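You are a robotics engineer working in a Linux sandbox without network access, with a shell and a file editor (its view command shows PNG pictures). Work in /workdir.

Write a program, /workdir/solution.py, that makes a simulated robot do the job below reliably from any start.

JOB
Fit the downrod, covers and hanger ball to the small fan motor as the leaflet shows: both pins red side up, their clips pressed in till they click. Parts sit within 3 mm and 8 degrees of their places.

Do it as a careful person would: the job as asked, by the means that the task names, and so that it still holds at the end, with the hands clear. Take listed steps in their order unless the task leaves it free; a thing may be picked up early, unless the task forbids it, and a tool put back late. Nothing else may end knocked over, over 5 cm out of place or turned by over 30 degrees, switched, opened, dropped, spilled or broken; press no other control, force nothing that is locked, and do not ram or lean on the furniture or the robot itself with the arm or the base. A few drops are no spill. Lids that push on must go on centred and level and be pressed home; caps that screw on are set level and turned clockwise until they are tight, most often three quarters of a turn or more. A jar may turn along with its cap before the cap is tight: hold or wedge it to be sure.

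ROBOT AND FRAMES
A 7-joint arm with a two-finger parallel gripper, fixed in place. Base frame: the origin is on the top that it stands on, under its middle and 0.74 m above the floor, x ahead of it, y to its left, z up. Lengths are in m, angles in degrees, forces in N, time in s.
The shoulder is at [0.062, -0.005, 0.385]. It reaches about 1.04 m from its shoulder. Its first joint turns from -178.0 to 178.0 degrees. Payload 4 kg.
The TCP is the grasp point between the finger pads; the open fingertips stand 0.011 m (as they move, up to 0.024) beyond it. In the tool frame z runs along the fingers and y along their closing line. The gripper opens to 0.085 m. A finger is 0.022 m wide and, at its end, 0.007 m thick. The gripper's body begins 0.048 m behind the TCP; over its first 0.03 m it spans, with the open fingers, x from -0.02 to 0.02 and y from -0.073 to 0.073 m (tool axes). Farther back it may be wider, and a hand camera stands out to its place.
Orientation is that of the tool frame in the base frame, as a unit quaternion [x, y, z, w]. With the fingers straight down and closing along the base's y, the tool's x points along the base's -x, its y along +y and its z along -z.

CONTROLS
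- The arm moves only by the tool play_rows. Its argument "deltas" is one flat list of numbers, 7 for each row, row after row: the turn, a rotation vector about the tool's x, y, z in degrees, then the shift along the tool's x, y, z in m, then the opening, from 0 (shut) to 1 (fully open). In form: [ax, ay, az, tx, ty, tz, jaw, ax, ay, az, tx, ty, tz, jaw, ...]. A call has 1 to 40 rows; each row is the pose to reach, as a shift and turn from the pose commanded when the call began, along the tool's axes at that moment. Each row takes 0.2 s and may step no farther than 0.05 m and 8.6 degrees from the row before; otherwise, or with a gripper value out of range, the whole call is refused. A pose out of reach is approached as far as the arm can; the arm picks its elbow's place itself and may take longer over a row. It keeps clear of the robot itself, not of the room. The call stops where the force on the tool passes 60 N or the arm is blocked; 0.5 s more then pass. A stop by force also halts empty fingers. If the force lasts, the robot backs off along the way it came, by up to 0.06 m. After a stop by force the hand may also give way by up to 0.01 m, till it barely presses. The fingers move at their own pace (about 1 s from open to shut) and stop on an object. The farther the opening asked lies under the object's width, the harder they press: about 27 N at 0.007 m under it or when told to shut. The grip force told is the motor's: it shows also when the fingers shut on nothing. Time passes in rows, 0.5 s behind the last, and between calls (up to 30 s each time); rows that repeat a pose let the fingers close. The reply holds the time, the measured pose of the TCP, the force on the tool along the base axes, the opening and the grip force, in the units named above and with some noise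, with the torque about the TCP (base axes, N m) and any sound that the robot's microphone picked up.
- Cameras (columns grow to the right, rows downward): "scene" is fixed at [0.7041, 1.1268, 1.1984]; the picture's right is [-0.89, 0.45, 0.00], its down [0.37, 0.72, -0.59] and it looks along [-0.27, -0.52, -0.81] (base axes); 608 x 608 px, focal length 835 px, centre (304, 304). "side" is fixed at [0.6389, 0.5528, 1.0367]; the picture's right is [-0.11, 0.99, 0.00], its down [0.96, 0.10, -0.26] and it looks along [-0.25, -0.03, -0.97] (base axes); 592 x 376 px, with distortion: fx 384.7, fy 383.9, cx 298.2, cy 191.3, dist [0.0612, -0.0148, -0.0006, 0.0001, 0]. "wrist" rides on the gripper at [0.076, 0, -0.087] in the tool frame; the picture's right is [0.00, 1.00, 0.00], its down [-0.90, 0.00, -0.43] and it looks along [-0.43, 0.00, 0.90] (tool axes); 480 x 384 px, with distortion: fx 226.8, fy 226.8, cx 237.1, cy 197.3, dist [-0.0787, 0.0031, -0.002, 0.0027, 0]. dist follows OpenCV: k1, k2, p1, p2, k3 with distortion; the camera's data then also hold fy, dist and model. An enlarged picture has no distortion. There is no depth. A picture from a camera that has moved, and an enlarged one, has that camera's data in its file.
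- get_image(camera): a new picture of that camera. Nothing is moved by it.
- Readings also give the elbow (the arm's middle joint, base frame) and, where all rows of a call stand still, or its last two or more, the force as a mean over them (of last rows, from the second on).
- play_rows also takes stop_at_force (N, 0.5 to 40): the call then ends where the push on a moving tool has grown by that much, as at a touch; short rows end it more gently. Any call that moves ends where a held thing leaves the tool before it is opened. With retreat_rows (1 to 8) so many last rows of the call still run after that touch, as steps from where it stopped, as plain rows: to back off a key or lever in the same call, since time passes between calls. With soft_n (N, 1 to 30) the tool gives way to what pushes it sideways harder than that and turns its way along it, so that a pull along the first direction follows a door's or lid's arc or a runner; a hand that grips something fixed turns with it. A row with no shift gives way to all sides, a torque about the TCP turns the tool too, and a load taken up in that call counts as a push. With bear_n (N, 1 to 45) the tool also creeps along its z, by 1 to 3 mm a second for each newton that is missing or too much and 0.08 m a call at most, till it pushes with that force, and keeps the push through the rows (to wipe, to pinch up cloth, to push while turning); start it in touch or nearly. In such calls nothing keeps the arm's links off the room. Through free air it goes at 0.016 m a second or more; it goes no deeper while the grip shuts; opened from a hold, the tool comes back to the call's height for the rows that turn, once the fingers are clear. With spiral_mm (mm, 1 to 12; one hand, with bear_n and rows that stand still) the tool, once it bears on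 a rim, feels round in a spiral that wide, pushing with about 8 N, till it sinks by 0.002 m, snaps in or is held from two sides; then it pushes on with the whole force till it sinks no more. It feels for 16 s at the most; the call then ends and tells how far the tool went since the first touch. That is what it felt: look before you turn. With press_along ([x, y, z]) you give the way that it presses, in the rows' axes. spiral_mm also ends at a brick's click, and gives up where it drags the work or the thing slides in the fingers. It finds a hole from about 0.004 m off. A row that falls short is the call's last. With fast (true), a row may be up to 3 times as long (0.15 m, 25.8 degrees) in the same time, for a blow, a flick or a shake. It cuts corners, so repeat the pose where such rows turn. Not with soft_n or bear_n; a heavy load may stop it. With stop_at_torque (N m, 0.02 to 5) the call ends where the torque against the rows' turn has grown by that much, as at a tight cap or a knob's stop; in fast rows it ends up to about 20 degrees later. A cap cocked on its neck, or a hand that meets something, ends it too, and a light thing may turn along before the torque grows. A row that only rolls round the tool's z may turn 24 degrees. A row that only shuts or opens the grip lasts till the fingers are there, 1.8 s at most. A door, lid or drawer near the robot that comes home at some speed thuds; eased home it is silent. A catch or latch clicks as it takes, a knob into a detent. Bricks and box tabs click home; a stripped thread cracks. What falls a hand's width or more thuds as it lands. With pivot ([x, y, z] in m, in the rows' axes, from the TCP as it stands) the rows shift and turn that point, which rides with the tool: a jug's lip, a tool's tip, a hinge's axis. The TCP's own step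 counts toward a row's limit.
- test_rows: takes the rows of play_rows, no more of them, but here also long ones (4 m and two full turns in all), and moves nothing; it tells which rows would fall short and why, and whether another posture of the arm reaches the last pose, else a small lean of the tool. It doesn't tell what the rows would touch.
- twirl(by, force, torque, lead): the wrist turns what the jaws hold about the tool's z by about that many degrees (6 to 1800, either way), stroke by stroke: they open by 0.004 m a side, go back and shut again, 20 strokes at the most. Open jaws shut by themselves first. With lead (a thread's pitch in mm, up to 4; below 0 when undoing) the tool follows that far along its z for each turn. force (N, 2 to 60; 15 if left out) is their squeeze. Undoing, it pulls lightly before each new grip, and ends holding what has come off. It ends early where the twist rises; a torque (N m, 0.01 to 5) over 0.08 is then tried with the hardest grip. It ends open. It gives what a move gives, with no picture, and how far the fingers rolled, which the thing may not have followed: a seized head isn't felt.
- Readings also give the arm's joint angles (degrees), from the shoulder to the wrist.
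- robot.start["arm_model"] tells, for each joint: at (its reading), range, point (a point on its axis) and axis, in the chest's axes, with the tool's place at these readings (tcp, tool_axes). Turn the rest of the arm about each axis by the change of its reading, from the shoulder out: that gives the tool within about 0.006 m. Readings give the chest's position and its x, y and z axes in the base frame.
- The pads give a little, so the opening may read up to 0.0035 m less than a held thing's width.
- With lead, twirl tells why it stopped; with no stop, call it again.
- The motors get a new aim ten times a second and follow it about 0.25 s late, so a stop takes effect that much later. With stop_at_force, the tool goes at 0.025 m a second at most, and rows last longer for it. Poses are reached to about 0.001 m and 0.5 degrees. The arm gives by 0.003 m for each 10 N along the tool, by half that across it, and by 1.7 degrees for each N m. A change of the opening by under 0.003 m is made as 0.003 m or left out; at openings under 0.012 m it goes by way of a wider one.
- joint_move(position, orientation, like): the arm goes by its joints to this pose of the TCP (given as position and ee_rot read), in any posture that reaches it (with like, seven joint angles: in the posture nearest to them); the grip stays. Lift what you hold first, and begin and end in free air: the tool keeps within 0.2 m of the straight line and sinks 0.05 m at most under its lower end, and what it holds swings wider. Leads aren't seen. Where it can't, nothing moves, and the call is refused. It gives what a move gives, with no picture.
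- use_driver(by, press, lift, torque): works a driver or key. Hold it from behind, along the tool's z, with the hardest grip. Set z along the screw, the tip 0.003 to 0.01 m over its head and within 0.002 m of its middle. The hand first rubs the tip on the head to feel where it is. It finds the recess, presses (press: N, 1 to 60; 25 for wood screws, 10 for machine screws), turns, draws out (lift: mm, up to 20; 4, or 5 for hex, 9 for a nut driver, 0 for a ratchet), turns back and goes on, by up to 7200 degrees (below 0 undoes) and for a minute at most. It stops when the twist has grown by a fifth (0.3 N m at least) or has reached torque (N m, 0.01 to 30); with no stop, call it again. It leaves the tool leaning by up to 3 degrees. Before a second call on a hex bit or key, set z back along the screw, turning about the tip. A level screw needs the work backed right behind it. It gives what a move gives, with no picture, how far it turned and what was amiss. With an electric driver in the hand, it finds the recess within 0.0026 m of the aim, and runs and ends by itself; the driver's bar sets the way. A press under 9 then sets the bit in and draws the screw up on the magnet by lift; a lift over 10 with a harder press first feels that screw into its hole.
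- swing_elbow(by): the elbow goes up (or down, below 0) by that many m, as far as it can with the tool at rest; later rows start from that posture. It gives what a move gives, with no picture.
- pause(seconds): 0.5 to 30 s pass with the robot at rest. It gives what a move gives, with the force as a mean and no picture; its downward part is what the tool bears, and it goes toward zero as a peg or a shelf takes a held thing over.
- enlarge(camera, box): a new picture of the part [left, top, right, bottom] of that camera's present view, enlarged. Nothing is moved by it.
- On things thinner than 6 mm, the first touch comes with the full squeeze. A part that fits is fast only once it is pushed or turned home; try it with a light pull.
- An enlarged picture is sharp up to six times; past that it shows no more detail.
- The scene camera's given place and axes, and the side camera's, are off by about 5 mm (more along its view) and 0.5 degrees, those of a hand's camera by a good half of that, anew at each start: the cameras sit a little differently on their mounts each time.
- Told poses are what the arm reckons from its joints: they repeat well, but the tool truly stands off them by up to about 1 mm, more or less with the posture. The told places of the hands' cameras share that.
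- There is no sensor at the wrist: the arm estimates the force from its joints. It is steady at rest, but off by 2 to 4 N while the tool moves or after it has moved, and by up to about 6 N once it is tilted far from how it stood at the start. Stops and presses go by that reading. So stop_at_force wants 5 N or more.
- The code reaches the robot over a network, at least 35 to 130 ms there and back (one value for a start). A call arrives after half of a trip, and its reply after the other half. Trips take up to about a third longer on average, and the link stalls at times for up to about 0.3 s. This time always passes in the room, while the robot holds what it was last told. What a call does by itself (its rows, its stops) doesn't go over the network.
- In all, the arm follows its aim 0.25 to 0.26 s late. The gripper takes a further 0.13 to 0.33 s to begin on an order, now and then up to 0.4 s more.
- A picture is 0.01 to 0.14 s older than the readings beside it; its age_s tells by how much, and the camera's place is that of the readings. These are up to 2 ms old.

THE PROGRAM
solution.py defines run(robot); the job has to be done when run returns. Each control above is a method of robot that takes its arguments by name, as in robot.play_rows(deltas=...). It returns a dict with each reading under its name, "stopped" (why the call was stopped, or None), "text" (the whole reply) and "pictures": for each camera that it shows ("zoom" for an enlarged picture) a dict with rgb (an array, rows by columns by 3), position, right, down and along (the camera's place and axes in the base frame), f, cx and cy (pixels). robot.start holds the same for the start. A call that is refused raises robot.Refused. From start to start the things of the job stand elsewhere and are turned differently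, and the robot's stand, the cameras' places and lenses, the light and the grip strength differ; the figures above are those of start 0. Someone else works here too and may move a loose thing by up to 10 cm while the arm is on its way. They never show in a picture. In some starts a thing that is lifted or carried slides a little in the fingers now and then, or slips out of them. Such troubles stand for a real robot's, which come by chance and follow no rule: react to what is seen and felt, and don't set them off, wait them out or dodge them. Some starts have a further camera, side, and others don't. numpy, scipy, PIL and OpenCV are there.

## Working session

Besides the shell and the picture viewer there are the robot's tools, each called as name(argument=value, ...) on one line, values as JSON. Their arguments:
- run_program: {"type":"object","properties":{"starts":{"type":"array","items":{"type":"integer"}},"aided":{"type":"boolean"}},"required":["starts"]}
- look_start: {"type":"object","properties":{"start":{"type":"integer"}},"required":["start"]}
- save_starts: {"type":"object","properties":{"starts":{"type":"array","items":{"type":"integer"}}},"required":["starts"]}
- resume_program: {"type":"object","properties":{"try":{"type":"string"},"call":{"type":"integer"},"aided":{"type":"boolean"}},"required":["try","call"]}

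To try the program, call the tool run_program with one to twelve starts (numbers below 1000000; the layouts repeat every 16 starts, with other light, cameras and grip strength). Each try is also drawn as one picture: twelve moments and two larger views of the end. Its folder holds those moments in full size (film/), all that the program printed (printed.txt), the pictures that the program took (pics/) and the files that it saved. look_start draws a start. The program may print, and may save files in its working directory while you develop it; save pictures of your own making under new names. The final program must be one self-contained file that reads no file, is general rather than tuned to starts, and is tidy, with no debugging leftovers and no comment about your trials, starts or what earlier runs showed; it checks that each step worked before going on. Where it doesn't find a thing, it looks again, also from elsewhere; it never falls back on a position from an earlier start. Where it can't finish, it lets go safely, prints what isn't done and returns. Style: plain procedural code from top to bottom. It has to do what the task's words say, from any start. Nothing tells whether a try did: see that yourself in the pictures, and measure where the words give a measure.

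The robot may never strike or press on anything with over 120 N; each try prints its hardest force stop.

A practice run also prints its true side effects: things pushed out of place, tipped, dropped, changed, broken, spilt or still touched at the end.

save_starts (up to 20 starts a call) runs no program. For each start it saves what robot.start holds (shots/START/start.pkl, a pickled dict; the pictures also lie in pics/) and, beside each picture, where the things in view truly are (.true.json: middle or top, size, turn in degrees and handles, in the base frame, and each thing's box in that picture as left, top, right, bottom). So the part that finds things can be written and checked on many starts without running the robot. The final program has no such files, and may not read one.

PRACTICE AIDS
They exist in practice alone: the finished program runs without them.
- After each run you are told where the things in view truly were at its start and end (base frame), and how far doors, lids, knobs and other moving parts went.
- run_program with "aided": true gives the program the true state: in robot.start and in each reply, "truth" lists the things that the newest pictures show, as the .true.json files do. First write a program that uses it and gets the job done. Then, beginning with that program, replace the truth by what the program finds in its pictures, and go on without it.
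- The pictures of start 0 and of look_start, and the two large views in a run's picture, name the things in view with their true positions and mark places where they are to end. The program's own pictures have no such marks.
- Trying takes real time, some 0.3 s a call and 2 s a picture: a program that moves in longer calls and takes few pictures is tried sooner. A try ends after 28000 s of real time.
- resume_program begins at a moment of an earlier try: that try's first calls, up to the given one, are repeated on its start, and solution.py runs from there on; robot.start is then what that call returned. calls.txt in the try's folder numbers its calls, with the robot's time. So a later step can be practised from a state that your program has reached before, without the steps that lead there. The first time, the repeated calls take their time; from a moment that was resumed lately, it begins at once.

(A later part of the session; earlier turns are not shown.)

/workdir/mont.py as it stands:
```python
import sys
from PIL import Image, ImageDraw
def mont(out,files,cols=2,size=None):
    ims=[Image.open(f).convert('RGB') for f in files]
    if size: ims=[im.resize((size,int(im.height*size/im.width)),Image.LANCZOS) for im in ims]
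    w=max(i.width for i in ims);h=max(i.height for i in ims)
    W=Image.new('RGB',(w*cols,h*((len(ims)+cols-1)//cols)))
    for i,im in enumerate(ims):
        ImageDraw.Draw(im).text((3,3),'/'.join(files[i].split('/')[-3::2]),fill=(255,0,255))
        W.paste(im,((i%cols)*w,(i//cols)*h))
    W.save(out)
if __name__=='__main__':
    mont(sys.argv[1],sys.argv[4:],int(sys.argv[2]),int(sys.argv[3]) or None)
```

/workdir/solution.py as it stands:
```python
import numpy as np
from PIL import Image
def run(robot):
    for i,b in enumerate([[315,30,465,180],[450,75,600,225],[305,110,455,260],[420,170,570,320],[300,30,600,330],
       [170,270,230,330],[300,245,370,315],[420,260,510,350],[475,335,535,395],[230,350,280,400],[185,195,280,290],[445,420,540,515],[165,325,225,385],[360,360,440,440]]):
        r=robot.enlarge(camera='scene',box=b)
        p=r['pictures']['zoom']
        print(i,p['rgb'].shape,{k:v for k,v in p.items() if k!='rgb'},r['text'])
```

View /workdir/v/a.png

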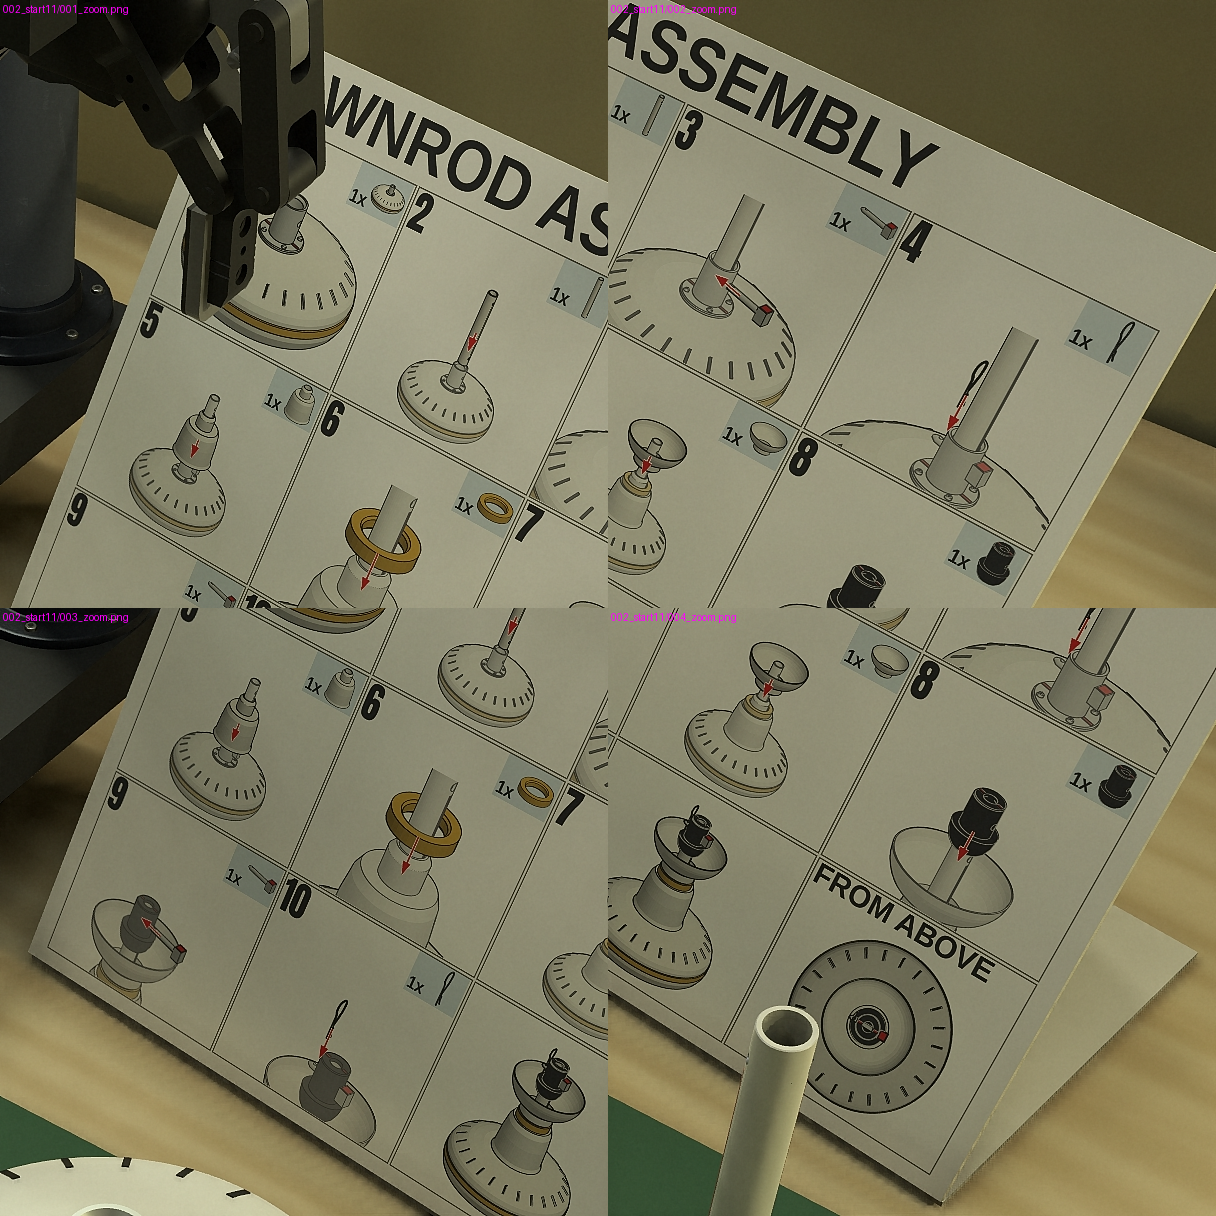

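View /workdir/v/b.png

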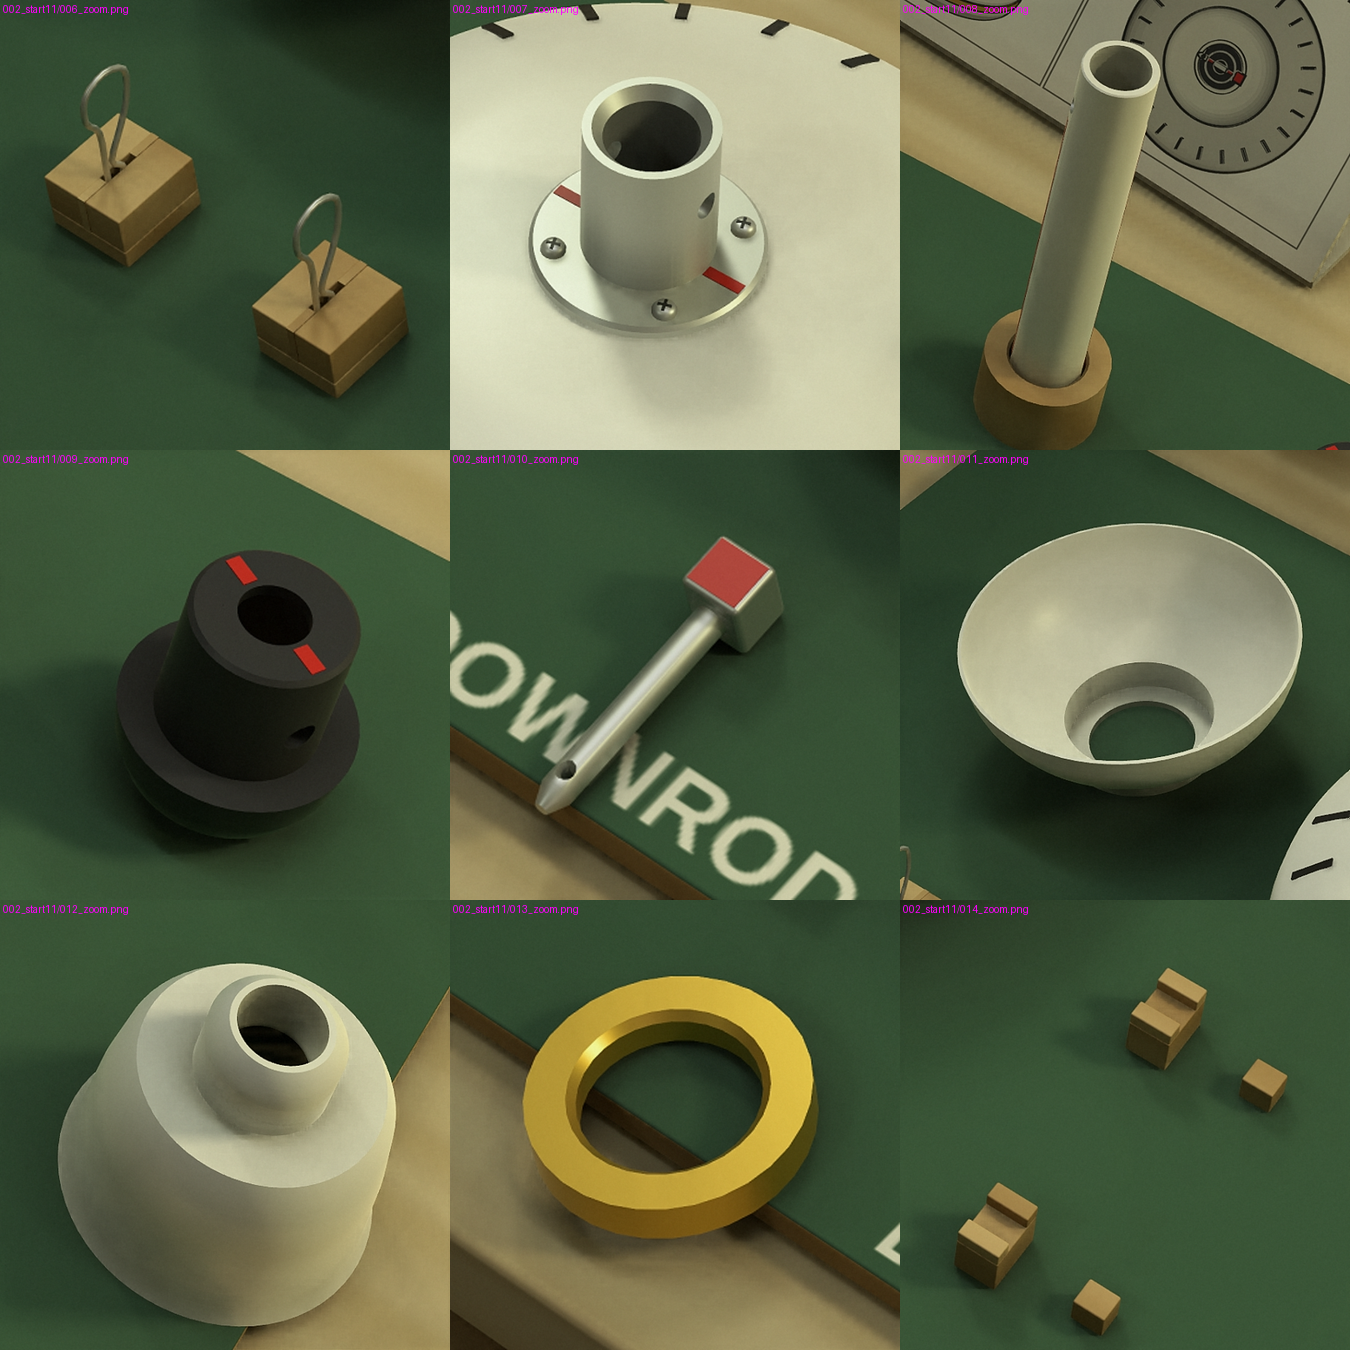

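```bash
cd /workdir; cat > tab.py <<'E'
import json,pickle,glob,numpy as np,sys
for s in map(int,sys.argv[1:]):
    st=pickle.load(open(f'shots/{s}/start.pkl','rb'))
    T={}
    for f in glob.glob(f'shots/{s}/pics/*.true.json'):
        for t in json.load(open(f))['things']:
            T[(t['name'],tuple(t['centre']))]=t
    b=[t for t in T.values() if 'motor' in t['name']][0]
    a=np.radians(b['yaw']);R=np.array([[np.cos(a),np.sin(a)],[-np.sin(a),np.cos(a)]])
    L=lambda p:np.round(R@(np.array(p[:2])-b['centre'][:2])*1000).astype(int).tolist()
    print('==',s,'motor',b['centre'][:2],b['yaw'],'base',L([0,0]),'tcp',L(st['position']),st['position'][2],'cam',L(st['pictures']['scene']['position']),st['pictures']['scene']['position'][2],len(st['pictures']),st['joint angles'])
    print('    ',' | '.join('%s %s %d/%d'%(T[k]['name'].split()[-1],L(T[k]['centre']),(T[k]['yaw']-b['yaw']+180)%360-180,T[k]['tilt']) for k in sorted(T) if not any(n in T[k]['name'] for n in ('motor','board'))))
E
python3 tab.py $(seq 0 15)
```

```text
== 0 motor [0.282, 0.49] 90.0 base [-490, 282] tcp [-206, -221] 0.2937 cam [637, -422] 1.1984 3 [24.8, 35.6, -13.4, 79.0, 8.4, 66.5, 141.0]
     cover [185, -20] -88/0 | pin [233, 131] -143/14 | pin [67, -205] 81/19 | ball [275, 55] -30/0 | downrod [175, 65] 25/0 | ring [-263, -100] 122/0 | canopy [-206, 63] 113/0
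== 1 motor [0.44, -0.232] 0.0 base [-440, 232] tcp [34, -32] 0.3411 cam [-626, -441] 0.6523 3 [-16.6, 28.7, 25.6, 82.9, -12.7, 71.3, -136.8]
     cover [347, -131] -99/0 | pin [12, -157] 156/6 | pin [292, -25] 51/6 | leaflet [14, 278] 5/0 | ball [275, 55] -30/0 | downrod [175, 65] 25/0 | clip [-205, -112] 0/2 | clip [-145, -112] 0/2 | ring [-160, -173] 96/0 | canopy [-235, 35] 0/0
== 2 motor [0.56, -0.118] 180.0 base [560, -118] tcp [122, 204] 0.3178 cam [-716, -632] 1.0451 3 [-36.1, 29.4, 7.1, 83.9, -3.8, 66.9, -136.3]
     cover [193, -122] 73/0 | pin [338, 39] 100/6 | pin [-69, -155] 81/6 | leaflet [-30, 273] -2/0 | ball [275, 55] -30/0 | downrod [175, 65] 25/0 | clip [-144, -112] 0/2 | clip [-204, -112] 0/2 | ring [-324, -174] -167/0 | canopy [-222, 81] 95/0Traceback (most recent call last):
  File "/workdir/tab.py", line 8, in <module>
    b=[t for t in T.values() if 'motor' in t['name']][0]
      ~~~~~~~~~~~~~~~~~~~~~~~~~~~~~~~~~~~~~~~~~~~~~~~^^^
IndexError: list index out of range
```

save_starts(starts=[16,17,18,19,20,21,37,53,1000,1001,1002,1003,5004,5005,70006,70007])

```text
shots/16: start.pkl, pics/000_scene.true.json, pics/000_wrist.true.json, pics/000_side.true.json
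shots/17: start.pkl, pics/000_scene.true.json, pics/000_wrist.true.json, pics/000_side.true.json
shots/18: start.pkl, pics/000_scene.true.json, pics/000_wrist.true.json, pics/000_side.true.json
shots/19: start.pkl, pics/000_scene.true.json, pics/000_wrist.true.json, pics/000_side.true.json
shots/20: start.pkl, pics/000_scene.true.json, pics/000_wrist.true.json, pics/000_side.true.json
shots/21: start.pkl, pics/000_scene.true.json, pics/000_wrist.true.json, pics/000_side.true.json
shots/37: start.pkl, pics/000_scene.true.json, pics/000_wrist.true.json, pics/000_side.true.json
shots/53: start.pkl, pics/000_scene.true.json, pics/000_wrist.true.json, pics/000_side.true.json
shots/1000: start.pkl, pics/000_scene.true.json, pics/000_wrist.true.json, pics/000_side.true.json
shots/1001: start.pkl, pics/000_scene.true.json, pics/000_wrist.true.json, pics/000_side.true.json
shots/1002: start.pkl, pics/000_scene.true.json, pics/000_wrist.true.json, pics/000_side.true.json
shots/1003: start.pkl, pics/000_scene.true.json, pics/000_wrist.true.json, pics/000_side.true.json
shots/5004: start.pkl, pics/000_scene.true.json, pics/000_wrist.true.json, pics/000_side.true.json
shots/5005: start.pkl, pics/000_scene.true.json, pics/000_wrist.true.json, pics/000_side.true.json
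shots/70006: start.pkl, pics/000_scene.true.json, pics/000_wrist.true.json, pics/000_side.true.json
shots/70007: start.pkl, pics/000_scene.true.json, pics/000_wrist.true.json, pics/000_side.true.json
```

```bash
cd /workdir; head -c 600 shots/3/pics/*.true.json; echo; sed -i "s/^    b=\[t for t in T.values() if 'motor' in t\['name'\]\]\[0\]/    b=[t for t in T.values() if 'motor' in t['name']]\n    if not b: print('==',s,'no truth',[k for k in T]); continue\n    b=b[0]/" tab.py; python3 tab.py $(seq 3 21) 37 53 1000 1001 1002 1003 5004 5005 70006 70007
```

```text
==> shots/3/pics/000_scene.true.json <==
{"time_s": 0.0, "things": [{"name": "short downrod", "centre": [0.553, 0.317, 0.085], "size": [0.021, 0.021, 0.152], "yaw": 70.0, "tilt": 0, "foot_top_z": [0.009, 0.161], "box": [442, 305, 472, 398]}, {"name": "cross pin", "centre": [0.66, 0.051, 0.005], "size": [0.054, 0.012, 0.014], "yaw": 47.0, "tilt": 6, "foot_top_z": [-0.004, 0.015], "box": [220, 417, 245, 445]}, {"name": "coupling cover", "centre": [0.785, 0.234, 0.053], "size": [0.086, 0.084, 0.088], "yaw": -162.0, "tilt": 0, "foot_top_z": [0.009, 0.097], "box": [312, 467, 393, 569]}, {"name": "trim ring", "centre": [0.538, -0.064, 0.01
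==> shots/3/pics/000_side.true.json <==
{"time_s": 0.0, "things": [{"name": "short downrod", "centre": [0.553, 0.317, 0.085], "size": [0.021, 0.021, 0.152], "yaw": 70.0, "tilt": 0, "foot_top_z": [0.009, 0.161], "box": [265, 101, 278, 136]}, {"name": "cross pin", "centre": [0.66, 0.051, 0.005], "size": [0.054, 0.012, 0.014], "yaw": 47.0, "tilt": 6, "foot_top_z": [-0.004, 0.015], "box": [316, 232, 334, 252]}, {"name": "coupling cover", "centre": [0.785, 0.234, 0.053], "size": [0.086, 0.084, 0.088], "yaw": -162.0, "tilt": 0, "foot_top_z": [0.009, 0.097], "box": [355, 141, 393, 182]}, {"name": "trim ring", "centre": [0.538, -0.064, 0.01
==> shots/3/pics/000_wrist.true.json <==
{"time_s": 0.0, "things": [{"name": "short downrod", "centre": [0.553, 0.317, 0.085], "size": [0.021, 0.021, 0.152], "yaw": 70.0, "tilt": 0, "foot_top_z": [0.009, 0.161], "box": [477, 161, 511, 184]}, {"name": "cross pin", "centre": [0.66, 0.051, 0.005], "size": [0.054, 0.012, 0.014], "yaw": 47.0, "tilt": 6, "foot_top_z": [-0.004, 0.015], "box": [341, 197, 359, 216]}, {"name": "coupling cover", "centre": [0.785, 0.234, 0.053], "size": [0.086, 0.084, 0.088], "yaw": -162.0, "tilt": 0, "foot_top_z": [0.009, 0.097], "box": [389, 235, 437, 280]}, {"name": "trim ring", "centre": [0.538, -0.064, 0.01
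== 3 no truth [('short downrod', (0.553, 0.317, 0.085)), ('cross pin', (0.66, 0.051, 0.005)), ('coupling cover', (0.785, 0.234, 0.053)), ('trim ring', (0.538, -0.064, 0.013)), ('white canopy', (0.306, -0.032, 0.035)), ('hanger ball', (0.631, 0.381, 0.035)), ('cross pin', (0.68, 0.349, 0.014)), ('spring clip', (0.41, -0.076, 0.034)), ('spring clip', (0.452, -0.034, 0.034))]
== 4 motor [0.51, 0.183] 45.0 base [-490, 231] tcp [17, 33] 0.2795 cam [505, -343] 0.9288 3 [6.0, 35.3, -33.3, 88.0, 21.0, 62.9, 135.8]
     cover [199, -177] 143/0 | pin [332, 116] -90/8 | pin [87, -187] 113/11 | leaflet [-6, 284] 4/0 | ball [275, 54] -30/0 | downrod [175, 64] 25/0 | clip [-204, -112] 0/2 | ring [-155, -200] -130/14 | canopy [-315, -64] 90/0
== 5 motor [0.511, 0.112] 45.0 base [-441, 282] tcp [-71, -116] 0.2825 cam [892, -449] 1.0302 3 [-38.5, 48.3, -68.1, 88.4, 45.9, 74.9, 144.7]
     cover [349, -94] -37/0 | pin [221, 111] -12/6 | pin [165, -194] -35/90 | leaflet [25, 276] 4/0 | ball [274, 55] -30/0 | downrod [175, 66] 25/0 | clip [-205, -112] 0/2 | ring [-401, -6] 9/0 | canopy [-231, 64] 146/0
== 6 motor [0.511, 0.112] 45.0 base [-441, 282] tcp [26, 241] 0.3473 cam [684, -444] 0.6199 3 [38.5, 19.4, -8.9, 94.4, 3.2, 66.5, 131.9]
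     cover [321, -64] 36/0 | pin [6, -141] 153/6 | pin [180, 21] 6/6 | leaflet [19, 285] 8/0 | ball [274, 55] -30/0 | downrod [174, 65] 25/0 | clip [-205, -112] 0/2 | clip [-145, -111] 0/2 | ring [-214, -180] -131/0 | canopy [-235, 7] -42/0
== 7 motor [0.282, 0.44] 90.0 base [-440, 282] tcp [-120, -156] 0.345 cam [806, -589] 1.0165 3 [33.4, 28.8, -10.9, 80.3, 5.5, 71.5, 135.3]
     cover [331, -188] 38/10 | pin [148, 4] 164/6 | pin [209, -87] -122/6 | ball [275, 55] -30/0 | downrod [175, 65] 25/0 | ring [-99, -199] -105/14 | canopy [-343, -36] 130/0
== 8 no truth [('short downrod', (0.588, 0.352, 0.085)), ('cross pin', (0.858, 0.34, 0.013)), ('coupling cover', (0.714, 0.211, 0.053)), ('trim ring', (0.344, -0.121, 0.014)), ('white canopy', (0.329, 0.07, 0.035)), ('hanger ball', (0.666, 0.416, 0.035)), ('cross pin', (0.814, 0.232, 0.016)), ('spring clip', (0.445, -0.041, 0.034))]
== 9 motor [0.511, 0.182] 45.0 base [-490, 233] tcp [32, 84] 0.3598 cam [-617, -272] 0.7143 3 [20.1, 28.6, -19.9, 79.2, 9.8, 73.9, 139.6]
     cover [340, -104] 21/0 | pin [-112, -175] -76/0 | pin [-23, -180] 178/6 | leaflet [13, 283] -11/0 | ball [275, 56] -30/0 | downrod [175, 66] 25/0 | clip [-204, -111] 0/2 | clip [-145, -111] 0/2 | ring [-192, -175] -33/0 | canopy [-199, 45] -80/0
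== 10 motor [0.546, 0.218] 45.0 base [-540, 232] tcp [-205, -196] 0.3753 cam [985, -548] 0.771 3 [22.1, 30.5, 49.9, 80.7, -23.3, 79.3, -151.8]
     cover [298, -156] -49/0 | pin [-66, -141] 155/6 | pin [124, -194] -131/9 | ball [274, 55] -30/0 | downrod [175, 65] 25/0 | clip [-205, -112] 0/2 | clip [-144, -112] 0/2 | ring [-158, -179] 97/0 | canopy [-235, 35] 0/0
== 11 motor [0.282, 0.44] 90.0 base [-440, 282] tcp [-40, 55] 0.3748 cam [388, -563] 0.8453 3 [63.5, 18.9, -5.2, 89.6, 1.8, 71.6, 111.0]
     cover [333, -101] -178/0 | pin [-20, -168] 89/6 | pin [96, -185] -113/14 | leaflet [24, 284] -7/0 | ball [275, 55] -30/0 | downrod [175, 65] 25/0 | clip [-204, -112] 0/2 | clip [-144, -112] 0/2 | ring [-118, -186] -104/0 | canopy [-202, 7] 128/0
== 12 motor [0.479, 0.313] -135.0 base [560, -117] tcp [101, 133] 0.325 cam [-613, -383] 0.6481 3 [-11.5, 33.5, -48.6, 88.2, 26.2, 70.2, 138.7]
     cover [129, -168] -89/0 | pin [212, 106] 100/6 | pin [-56, -135] -4/6 | leaflet [24, 270] 5/0 | ball [275, 56] -30/0 | downrod [175, 66] 25/0 | clip [-145, -111] 0/2 | clip [-204, -111] 0/2 | ring [15, -196] 153/16 | canopy [-193, 60] -177/0
== 13 motor [0.51, 0.183] 45.0 base [-490, 231] tcp [-68, -112] 0.3212 cam [583, -344] 0.8042 3 [-25.0, 38.8, -55.4, 84.7, 32.5, 73.5, 146.4]
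     cover [314, -115] 10/0 | pin [189, 4] 56/6 | pin [32, -163] -94/6 | ball [275, 54] -30/0 | downrod [175, 64] 25/0 | clip [-204, -112] 0/2 | clip [-145, -112] 0/2 | ring [-80, -159] 80/0 | canopy [-195, 40] 178/0
== 14 motor [0.44, -0.282] 0.0 base [-440, 282] tcp [66, 134] 0.3272 cam [438, -478] 0.7966 3 [10.0, 29.9, 44.6, 89.3, -21.9, 69.8, -141.7]
     cover [297, -103] -76/0 | pin [76, -133] -2/6 | pin [263, -194] 137/19 | leaflet [29, 271] -3/0 | ball [275, 55] -30/0 | downrod [175, 65] 25/0 | clip [-205, -112] 0/2 | clip [-145, -112] 0/2 | ring [-206, -178] -5/0 | canopy [-206, 43] 98/0
== 15 motor [0.282, 0.44] 90.0 base [-440, 282] tcp [29, 163] 0.3799 cam [850, -598] 0.906 3 [79.1, 24.0, -5.5, 80.9, 2.3, 75.2, 95.3]
     cover [-5, -173] 12/0 | pin [257, -108] -88/6 | pin [251, -197] 65/19 | leaflet [35, 262] 3/0 | ball [275, 55] -30/0 | downrod [175, 65] 25/0 | clip [-204, -112] 0/2 | clip [-144, -112] 0/2 | ring [-218, 45] 20/0 | canopy [-352, 4] -1/0
== 16 motor [0.282, 0.49] 90.0 base [-490, 282] tcp [-114, 87] 0.3533 cam [-690, -396] 0.6516 3 [66.5, 15.6, -4.5, 98.3, 1.3, 66.0, 108.6]
     cover [185, -20] -88/0 | pin [233, 131] -143/14 | pin [67, -205] 81/19 | leaflet [-36, 280] -2/0 | ball [275, 55] -30/0 | downrod [175, 65] 25/0 | clip [-206, -112] 0/2 | clip [-146, -112] 0/2 | ring [-263, -100] 122/0 | canopy [-206, 63] 113/0
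== 17 motor [0.44, -0.232] 0.0 base [-440, 232] tcp [-117, -80] 0.2977 cam [720, -598] 1.1076 3 [-47.5, 20.1, 3.5, 103.2, -1.5, 56.7, -128.5]
     cover [347, -131] -99/0 | pin [12, -157] 156/6 | pin [292, -25] 51/6 | leaflet [14, 278] 5/0 | ball [275, 55] -30/0 | downrod [175, 65] 25/0 | ring [-160, -173] 96/0 | canopy [-235, 35] 0/0
== 18 no truth [('short downrod', (0.385, -0.183, 0.085)), ('cross pin', (0.222, -0.157, 0.014)), ('coupling cover', (0.367, 0.004, 0.053)), ('trim ring', (0.884, 0.056, 0.014)), ('white canopy', (0.782, -0.199, 0.035)), ('hanger ball', (0.285, -0.173, 0.035)), ('cross pin', (0.629, 0.037, 0.014)), ('spring clip', (0.764, -0.006, 0.034))]
== 19 motor [0.475, 0.147] 45.0 base [-440, 232] tcp [59, 280] 0.2982 cam [-610, -448] 0.7078 3 [50.2, 27.3, -8.8, 91.9, 4.6, 61.0, 119.8]
     cover [281, -158] 153/0 | pin [63, -199] 2/6 | pin [288, -2] -9/6 | leaflet [-35, 263] -3/0 | ball [276, 55] -30/0 | downrod [175, 65] 25/0 | clip [-204, -112] 0/2 | clip [-144, -112] 0/2 | ring [-105, -194] 135/17 | canopy [-246, -7] -70/0
== 20 motor [0.51, 0.183] 45.0 base [-490, 231] tcp [-148, -191] 0.3334 cam [474, -424] 0.9212 3 [24.2, 33.2, 51.5, 85.9, -26.6, 73.7, -149.8]
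     cover [199, -177] 143/0 | pin [332, 116] -90/8 | pin [87, -187] 113/11 | ball [275, 54] -30/0 | downrod [175, 64] 25/0 | ring [-155, -200] -130/14 | canopy [-315, -64] 90/0
== 21 motor [0.511, 0.112] 45.0 base [-441, 282] tcp [-99, -141] 0.293 cam [595, -370] 0.8457 3 [24.2, 36.3, 51.7, 90.1, -30.0, 68.4, -146.6]
     cover [349, -94] -37/0 | pin [221, 111] -12/6 | pin [165, -194] -35/90 | ball [274, 55] -30/0 | downrod [175, 66] 25/0 | ring [-401, -6] 9/0 | canopy [-231, 64] 146/0
== 37 motor [0.511, 0.112] 45.0 base [-441, 282] tcp [-117, -127] 0.3575 cam [1037, -312] 0.8878 3 [36.8, 43.5, 84.1, 87.9, -43.3, 87.4, -132.5]
     cover [349, -94] -37/0 | pin [221, 111] -12/6 | pin [165, -194] -35/90 | ball [274, 55] -30/0 | downrod [175, 66] 25/0 | ring [-401, -6] 9/0 | canopy [-231, 64] 146/0
== 53 motor [0.511, 0.112] 45.0 base [-441, 282] tcp [-135, -200] 0.2855 cam [637, -553] 0.6946 3 [12.3, 38.7, 46.0, 84.5, -28.8, 69.0, -142.2]
     cover [349, -94] -37/0 | pin [221, 111] -12/6 | pin [165, -194] -35/90 | ball [274, 55] -30/0 | downrod [175, 66] 25/0 | clip [-205, -112] 0/2 | clip [-145, -111] 0/2 | ring [-401, -6] 9/0 | canopy [-231, 64] 146/0
== 1000 motor [0.51, 0.183] 45.0 base [-490, 231] tcp [-67, -112] 0.3738 cam [-607, -182] 0.8121 3 [-24.5, 35.7, -55.8, 78.3, 29.2, 80.9, 149.4]
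     cover [164, -124] -5/0 | pin [250, -180] -90/20 | pin [357, -135] -130/10 | ball [275, 54] -30/0 | downrod [175, 64] 25/0 | clip [-204, -112] 0/2 | clip [-145, -112] 0/2 | ring [-332, -98] 67/0 | canopy [-208, 48] -57/0
== 1001 motor [0.51, 0.183] 45.0 base [-490, 231] tcp [-113, -27] 0.3851 cam [566, -661] 0.6459 3 [-34.2, 28.2, -69.9, 93.2, 27.0, 77.7, 140.4]
     cover [340, -105] 21/0 | pin [-112, -177] -76/0 | pin [-23, -181] 178/6 | leaflet [13, 281] -11/0 | ball [275, 54] -30/0 | downrod [175, 64] 25/0 | ring [-192, -177] -33/0 | canopy [-199, 43] -80/0
== 1002 motor [0.546, 0.218] 45.0 base [-540, 232] tcp [-255, -231] 0.3114 cam [634, -450] 0.6852 3 [14.8, 34.3, 49.3, 87.9, -27.0, 70.3, -141.2]
     cover [298, -156] -49/0 | pin [-66, -141] 155/6 | pin [124, -194] -131/9 | ball [274, 55] -30/0 | downrod [175, 65] 25/0 | clip [-205, -112] 0/2 | clip [-144, -112] 0/2 | ring [-158, -179] 97/0 | canopy [-235, 35] 0/0
== 1003 motor [0.282, 0.44] 90.0 base [-440, 282] tcp [-110, -149] 0.3324 cam [1123, -956] 1.0437 3 [34.7, 29.5, -11.1, 81.5, 5.9, 69.5, 133.7]
     cover [333, -101] -178/0 | pin [-20, -168] 89/6 | pin [96, -185] -113/14 | ball [275, 55] -30/0 | downrod [175, 65] 25/0 | ring [-118, -186] -104/0 | canopy [-202, 7] 128/0
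== 5004 motor [0.479, 0.312] -135.0 base [559, -118] tcp [145, -327] 0.2894 cam [-630, -310] 0.6635 3 [73.2, 26.0, -8.2, 96.0, 4.2, 58.3, 97.1]
     cover [129, -168] -89/0 | pin [211, 105] 100/6 | pin [-57, -136] -4/6 | ball [274, 55] -30/0 | downrod [174, 65] 25/0 | clip [-146, -112] 0/2 | clip [-205, -112] 0/2 | ring [14, -197] 153/16 | canopy [-194, 59] -177/0
== 5005 motor [0.51, 0.183] 45.0 base [-490, 231] tcp [47, 150] 0.3723 cam [-580, -469] 0.6039 3 [37.4, 27.3, -4.8, 77.0, 2.3, 75.8, 137.8]
     cover [314, -115] 10/0 | pin [189, 4] 56/6 | pin [32, -163] -94/6 | leaflet [36, 285] 2/0 | ball [275, 54] -30/0 | downrod [175, 64] 25/0 | clip [-204, -112] 0/2 | clip [-145, -112] 0/2 | ring [-80, -159] 80/0 | canopy [-195, 40] 178/0
== 70006 no truth [('short downrod', (0.588, 0.282, 0.085)), ('cross pin', (0.623, 0.254, 0.014)), ('coupling cover', (0.783, 0.294, 0.053)), ('trim ring', (0.487, -0.166, 0.014)), ('white canopy', (0.34, -0.049, 0.035)), ('hanger ball', (0.666, 0.345, 0.035)), ('cross pin', (0.615, 0.017, 0.014)), ('spring clip', (0.445, -0.112, 0.034))]
== 70007 motor [0.282, 0.44] 90.0 base [-440, 282] tcp [-171, -190] 0.3268 cam [1000, -503] 0.8188 3 [18.4, 30.7, -23.6, 83.0, 12.7, 68.9, 136.4]
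     cover [331, -188] 38/10 | pin [148, 4] 164/6 | pin [209, -87] -122/6 | ball [275, 55] -30/0 | downrod [175, 65] 25/0 | clip [-204, -112] 0/2 | clip [-144, -112] 0/2 | ring [-99, -199] -105/14 | canopy [-343, -36] 130/0
```

```bash
cd /workdir
cat > lib0.py <<'E'
import numpy as np, time
from scipy.spatial.transform import Rotation as Rot
S={}
def note(r):
    S['r']=r; S['p']=np.array(r['position']); S['R']=Rot.from_quat(r['ee_rot']).as_matrix(); return r
def down(yaw,tilt=0,roll=0):
    """yaw: azimuth of tool x (camera side); tilt>0 leans the hand towards the camera side"""
    a=np.radians(yaw); x=np.array([np.cos(a),np.sin(a),0]); z=np.array([0,0,-1.]); y=np.cross(z,x)
    return np.c_[x,y,z]@Rot.from_euler('y',-tilt,degrees=True).as_matrix()@Rot.from_euler('x',roll,degrees=True).as_matrix()
def go(robot,p,R=None,jaw=None,step=0.04,hold=1,**k):
    if R is None: R=S['R']
    if jaw is not None: S['jaw']=jaw
    d=S['R'].T@(np.array(p)-S['p']); w=Rot.from_matrix(S['R'].T@R).as_rotvec(degrees=True)
    n=int(max(np.linalg.norm(d)/step,np.linalg.norm(w)/8))+1
    rows=[np.r_[w*min(1,(i+1)/n),d*min(1,(i+1)/n),S['jaw']] for i in range(n+hold)]
    t=time.time()
    r=note(robot.play_rows(deltas=[float(v) for v in np.ravel(rows)],**k))
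    print('go',np.round(p,4),'err',np.round((S['p']-p)*1000,1),np.round(Rot.from_matrix(S['R']@R.T).as_rotvec(degrees=True),2),'F',r['force'],'w',r['width'],r['grasp_force'],r['stopped'],r['joint angles'],list(r.get('pictures',{})),round(time.time()-t,1))
    return r
def proj(c,P):
    d=np.array(P)-c['position']; x=d@c['right']/(d@c['along']); y=d@c['down']/(d@c['along'])
    if 'dist' in c:
        k1,k2,p1,p2,k3=c['dist']; r2=x*x+y*y; s=1+k1*r2+k2*r2*r2
        x,y=x*s+2*p1*x*y+p2*(r2+2*x*x),y*s+p1*(r2+2*y*y)+2*p2*x*y
    return np.array([c['f']*x+c['cx'],c.get('fy',c['f'])*y+c['cy']])
def zoom(robot,cam,c,P,z=6):
    h,w=c['rgb'].shape[:2]; u,v=proj(c,P); a,b=w/z/2,h/z/2
    u=np.clip(u,a,w-a); v=np.clip(v,b,h-b)
    return robot.enlarge(camera=cam,box=[int(round(q)) for q in (u-a,v-b,u+a,v+b)])['pictures']['zoom']
CP=np.array([0.076,0,-0.087]); CA=np.array([-0.43,0,0.903])
def look(robot,P,R,dist,z=4):
    go(robot,np.array(P)-R@(CP+CA*dist),R)
    c=robot.get_image(camera='wrist')['pictures']['wrist']
    return c,zoom(robot,'wrist',c,P,z)
E
cat lib0.py > solution.py; cat >> solution.py <<'E'
def run(robot):
    import os; print(os.getcwd())
    note(robot.start); S['jaw']=1
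    sc=robot.start['pictures']['scene']
    M=np.array([0.44,-0.232,0])
    r=go(robot,M+[0,0,0.3],down(180)); print(r['text']); print(r.keys())
    r=go(robot,M+[0,0,0.3],down(180))
    r=go(robot,M+[0,0,0.3],down(180))
    r=robot.get_image(camera='wrist'); print(r.keys(), r['text'])
    go(robot,M+[-0.05,-0.05,0.2],down(125),jaw=0,hold=6)
    zoom(robot,'scene',sc,S['p']+[0,0,0.1],2.5)
    robot.get_image(camera='wrist')
    go(robot,M+[-0.05,-0.05,0.2],down(215))
    zoom(robot,'scene',sc,S['p']+[0,0,0.1],2.5)
    zoom(robot,'scene',sc,S['p']+[0,0,0.02],6)
    S['jaw']=1
    look(robot,M+[0,0,0.11],down(180,-25),0.17)
    look(robot,M+[0,0,0.11],down(180,35),0.17)
    look(robot,M+[0,0,0.11],down(270,35),0.17)
    go(robot,M+[0,-0.1,0.3],down(200))
    look(robot,M+[-0.205,-0.112,0.04],down(180,35),0.17)
    look(robot,M+[-0.205,-0.112,0.04],down(270,35),0.17)
    look(robot,M+[0.012,-0.157,0.014],down(246,-25),0.17)
    look(robot,M+[0.012,-0.157,0.014],down(246,40),0.17)
    go(robot,M+[0,-0.1,0.3],down(200))
    look(robot,M+[0.175,0.065,0.15],down(205,30),0.17)
    go(robot,M+[0.27,0,0.3],down(270))
    look(robot,M+[0.275,0.055,0.04],down(330,35),0.18,3)
    go(robot,M+[0.27,0,0.3],down(270))
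E
```

```text
(no output)
```

run_program(starts=[1], aided=true)

```text
start 1: the program ran to its end; ended at 41 s after 41 calls; force stops 0; side effects: none; picture: runs/004_start1/film.png
truly, at the start (base frame, m): short downrod middle [0.615, -0.167, 0.085], turned 25.0 degrees; cross pin middle [0.452, -0.389, 0.014], turned 156.0 degrees; coupling cover middle [0.787, -0.363, 0.053], turned -99.0 degrees; trim ring middle [0.28, -0.405, 0.014], turned 96.0 degrees; white canopy middle [0.205, -0.197, 0.035], turned 0.0 degrees; hanger ball middle [0.715, -0.177, 0.035], turned -30.0 degrees; cross pin middle [0.732, -0.257, 0.014], turned 51.0 degrees; spring clip middle [0.235, -0.344, 0.034], turned 0.0 degrees; spring clip middle [0.295, -0.344, 0.034], turned 0.0 degrees; small fan motor middle [0.44, -0.232, 0.066], turned 0.0 degrees; green kit board middle [0.44, -0.262, 0.017], turned 0.0 degrees; downrod leaflet middle [0.454, 0.046, 0.133], turned 5.0 degrees
truly, at the end (base frame, m): short downrod middle [0.615, -0.167, 0.085], turned 25.0 degrees; cross pin middle [0.452, -0.389, 0.014], turned 156.0 degrees; coupling cover middle [0.787, -0.363, 0.053], turned -99.0 degrees; trim ring middle [0.28, -0.405, 0.014], turned 96.0 degrees; white canopy middle [0.205, -0.197, 0.035], turned 0.0 degrees; hanger ball middle [0.715, -0.177, 0.035], turned -30.0 degrees; cross pin middle [0.732, -0.257, 0.014], turned 51.0 degrees; spring clip middle [0.235, -0.344, 0.034], turned 0.0 degrees; spring clip middle [0.295, -0.344, 0.034], turned 0.0 degrees; small fan motor middle [0.44, -0.232, 0.066], turned 0.0 degrees; green kit board middle [0.44, -0.262, 0.017], turned 0.0 degrees; downrod leaflet middle [0.454, 0.046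, 0.133], turned 5.0 degrees
.3, 25.6, 96.7, -12.3, 60.7, -137.0] [] 0.7
dict_keys(['stopped', 'text', 'taken', 'truth', 'pictures']) taken
go [ 0.39  -0.282  0.2  ] err [0.3 0.2 0.5] [0.11 0.2  0.33] F [-0.1, -0.5, 0.2] w 0.0 18.3 None [-14.3, 36.1, 39.1, 106.5, -29.8, 48.3, -166.2] [] 2.7
go [ 0.39  -0.282  0.2  ] err [ 0.  -1.   0.1] [-0.03  0.11  0.02] F [0.3, 0.1, -0.8] w 0.0 18.7 None [-30.6, 32.3, 14.5, 106.0, -11.1, 43.2, -93.9] [] 2.6
go [ 0.4707 -0.232   0.1691] err [-0.4  0.6 -0.5] [-0.22 -0.04  0.05] F [-0.9, -0.3, 1.5] w 0.0851 0.0 None [-8.1, 55.4, 29.9, 74.6, -11.8, 76.8, -143.9] [] 1.5
go [ 0.4042 -0.232   0.1661] err [ 0.3 -0.2  1.1] [-0.   -0.28  0.  ] F [0.1, -2.0, -0.5] w 0.0851 0.1 None [-91.7, 49.7, -53.6, 135.7, -34.9, -15.1, -86.6] [] 1.9
go [ 0.44   -0.2678  0.1661] err [-0.2 -0.6 -1.5] [ 0.49  0.04 -0.41] F [-0.9, -0.4, -0.4] w 0.0851 0.0 None [-67.7, 62.1, -37.1, 73.8, 6.3, 75.5, -52.5] [] 2.2
go [ 0.44  -0.332  0.3  ] err [0.6 1.6 1.8] [-0.38  0.17  0.15] F [-0.6, -2.1, -0.7] w 0.0851 0.0 None [-48.5, 32.1, -12.3, 83.4, 7.6, 65.2, -125.1] [] 2.0
go [ 0.1992 -0.344   0.0961] err [ 0.1 -0.3 -1.5] [-0.14 -0.17  0.07] F [-1.0, -0.6, -0.5] w 0.0851 0.0 None [-124.4, 58.5, -39.4, 124.7, -10.6, 10.2, -70.0] [] 1.7
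go [ 0.235  -0.3798  0.0961] err [ 0.6 -0.4 -0.2] [ 0.13  0.15 -0.21] F [0.1, -0.5, -1.1] w 0.0851 0.0 None [-91.4, 69.6, -39.2, 74.2, 22.2, 79.1, -37.5] [] 2.2
go [ 0.4645 -0.3609  0.0731] err [0.2 0.7 0.6] [ 0.17 -0.23  0.14] F [0.0, 0.0, -0.2] w 0.0851 0.0 None [-28.7, 56.0, -1.1, 91.7, 43.6, 38.9, -121.8] [] 1.8
go [ 0.4355 -0.426   0.0668] err [-0.2 -0.1 -0. ] [-0.17 -0.01  0.  ] F [0.6, 0.1, -0.7] w 0.0851 0.0 None [-76.6, 83.6, -42.3, 44.3, 10.8, 82.8, -57.8] [] 1.7
go [ 0.44  -0.332  0.3  ] err [0.  0.2 0.7] [ 0.04 -0.23  0.04] F [0.5, -0.6, 0.6] w 0.0851 0.2 None [-55.5, 33.7, -23.4, 83.0, 13.8, 66.1, -129.9] [] 1.6
go [ 0.5871 -0.18    0.209 ] err [-0.6 -0.3 -0.6] [0.18 0.23 0.06] F [-0.5, -0.1, -1.5] w 0.0851 0.2 None [-56.3, 44.2, -37.4, 101.3, 1.2, 23.7, -124.6] [] 1.5
go [ 0.71  -0.232  0.3  ] err [ 0.2 -0.7 -0.3] [-0.08 -0.08 -0.08] F [0.2, 0.0, 0.5] w 0.0851 0.1 None [-23.8, 65.9, -31.1, 17.9, 28.5, 98.4, -75.6] [] 1.7
go [ 0.7535 -0.1992  0.1011] err [-40.5 -28.7 179. ] [-29.01 -16.73 -52.67] F [-0.4, -0.4, 0.2] w 0.0851 0.1 None [-20.6, 73.3, -30.7, 3.0, 28.4, 106.7, -66.0] [] 0.7
go [ 0.71  -0.232  0.3  ] err [ 0.4 -0.5  1.4] [-0.08 -0.08 -0.16] F [-0.9, -0.4, 0.1] w 0.0851 0.1 None [-23.6, 65.8, -30.3, 17.6, 27.9, 98.6, -75.4] [] 0.8
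```

```bash
cd /workdir; head -c 2500 runs/004_start1/printed.txt; ls runs/004_start1/pics/*.png | xargs -n1 basename | tr '\n' ' '; F=($(ls $PWD/runs/004_start1/pics/*zoom*.png)); python3 mont.py v/a.png 2 0 ${F[@]:0:3} $(ls $PWD/runs/004_start1/pics/*wrist.png | sed -n 3p); python3 mont.py v/b.png 3 480 ${F[@]:3:9}; cat ${F[4]%.png}.json; python3 -c "
from PIL import Image; print(Image.open('${F[4]}').size)"
```

```text
/workdir/runs/004_start1
go [ 0.44  -0.232  0.3  ] err [-0.2  0.4 -0.4] [-0.   -0.11 -0.23] F [0.1, -1.3, 0.5] w 0.0851 0.0 None [-13.8, 25.3, 25.6, 96.8, -12.3, 60.6, -137.0] [] 0.9
t: 1.2
position: [0.4398, -0.2316, 0.2996]
ee_rot: [0.002, 1.0, 0.0, 0.001]
force: [0.1, -1.3, 0.5]
wrist_torque: [0.28, 0.0, 0.04]
width: 0.0851
grasp_force: 0.0
joint angles: [-13.8, 25.3, 25.6, 96.8, -12.3, 60.6, -137.0]
elbow: [0.2361, -0.0489, 0.7636]
joints allow a turn about the tool's z of: [90.0, -360.0]
chest position: [0.0001, 0.0001, 0.385]
chest axes: [[1.0, 0.0, 0.0], [0.0, 1.0, 0.0], [0.0, 0.0, 1.0]]
dict_keys(['stopped', 'text', 't', 'position', 'ee_rot', 'force', 'wrist_torque', 'width', 'grasp_force', 'joint angles', 'elbow', "joints allow a turn about the tool's z of", 'chest position', 'chest axes', 'truth', 'pictures'])
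go [ 0.44  -0.232  0.3  ] err [ 0.3 -0.6  0.6] [0.   0.   0.34] F [0.2, -1.0, -0.1] w 0.0851 0.0 None [-13.9, 25.4, 25.5, 96.4, -12.2, 60.9, -136.5] [] 0.7
go [ 0.44  -0.232  0.3  ] err [-0.1  0.5 -0.6] [ 0.    0.   -0.23] F [1.0, -1.3, 0.6] w 0.0851 0.2 None [-13.8, 25.3, 25.6, 96.7, -12.3, 60.7, -137.0] [] 0.7
dict_keys(['stopped', 'text', 'taken', 'truth', 'pictures']) taken
go [ 0.39  -0.282  0.2  ] err [0.3 0.2 0.5] [0.11 0.2  0.33] F [-0.1, -0.5, 0.2] w 0.0 18.3 None [-14.3, 36.1, 39.1, 106.5, -29.8, 48.3, -166.2] [] 2.7
go [ 0.39  -0.282  0.2  ] err [ 0.  -1.   0.1] [-0.03  0.11  0.02] F [0.3, 0.1, -0.8] w 0.0 18.7 None [-30.6, 32.3, 14.5, 106.0, -11.1, 43.2, -93.9] [] 2.6
go [ 0.4707 -0.232   0.1691] err [-0.4  0.6 -0.5] [-0.22 -0.04  0.05] F [-0.9, -0.3, 1.5] w 0.0851 0.0 None [-8.1, 55.4, 29.9, 74.6, -11.8, 76.8, -143.9] [] 1.5
go [ 0.4042 -0.232   0.1661] err [ 0.3 -0.2  1.1] [-0.   -0.28  0.  ] F [0.1, -2.0, -0.5] w 0.0851 0.1 None [-91.7, 49.7, -53.6, 135.7, -34.9, -15.1, -86.6] [] 1.9
go [ 0.44   -0.2678  0.1661] err [-0.2 -0.6 -1.5] [ 0.49  0.04 -0.41] F [-0.9, -0.4, -0.4] w 0.0851 0.0 None [-67.7, 62.1, -37.1, 73.8, 6.3, 75.5, -52.5] [] 2.2
go [ 0.44  -0.332  0.3  ] err [0.6 1.6 1.8] [-0.38  0.17  0.15] F [-0.6, -2.1, -0.7] w 0.0851 0.0 None [-48.5, 32.1, -12.3, 83.4, 7.6, 65.2, -125.1] [] 2.0
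go [ 0.1992 -0.344   0.0961] err [ 0.1 -0.3 -1.5] [-0.14 -0.17  0.07] F [-1.0, -0.6, -0.5] w 0.0851 0.0 None [-124.4, 58.5, -39.4, 124.7, -10.6, 10.2, -70.0] [] 1.7
go [ 0.235  -0.3798  0.0961] err [ 0.6 -0.4 -0.2] [ 0.13  0.15 -0.21] F [0.1, -0.5, -1.1] w 0.0851 0.0 None [-91.4, 69.6, -39.2, 74.2, 22.2, 79.1, -37.5] [] 2.2
go [ 0.4645000_scene.png 000_side.png 000_wrist.png 004_wrist.png 007_zoom.png 008_wrist.png 010_zoom.png 011_zoom.png 014_wrist.png 015_zoom.png 017_wrist.png 018_zoom.png 021_wrist.png 022_zoom.png 026_wrist.png 027_zoom.png 029_wrist.png 030_zoom.png 033_wrist.png 034_zoom.png 036_wrist.png 037_zoom.png 041_wrist.png 042_zoom.png 046_wrist.png 047_zoom.png {"position": [0.2924, -0.2316, 0.1935], "right": [0.0015, 1.0, 0.0009], "down": [0.4898, -0.0016, 0.8719], "along": [0.8719, -0.0008, -0.4898], "f": 897.6, "cx": 240.9, "cy": 192.7, "age_s": 0.034}(480, 384)
```

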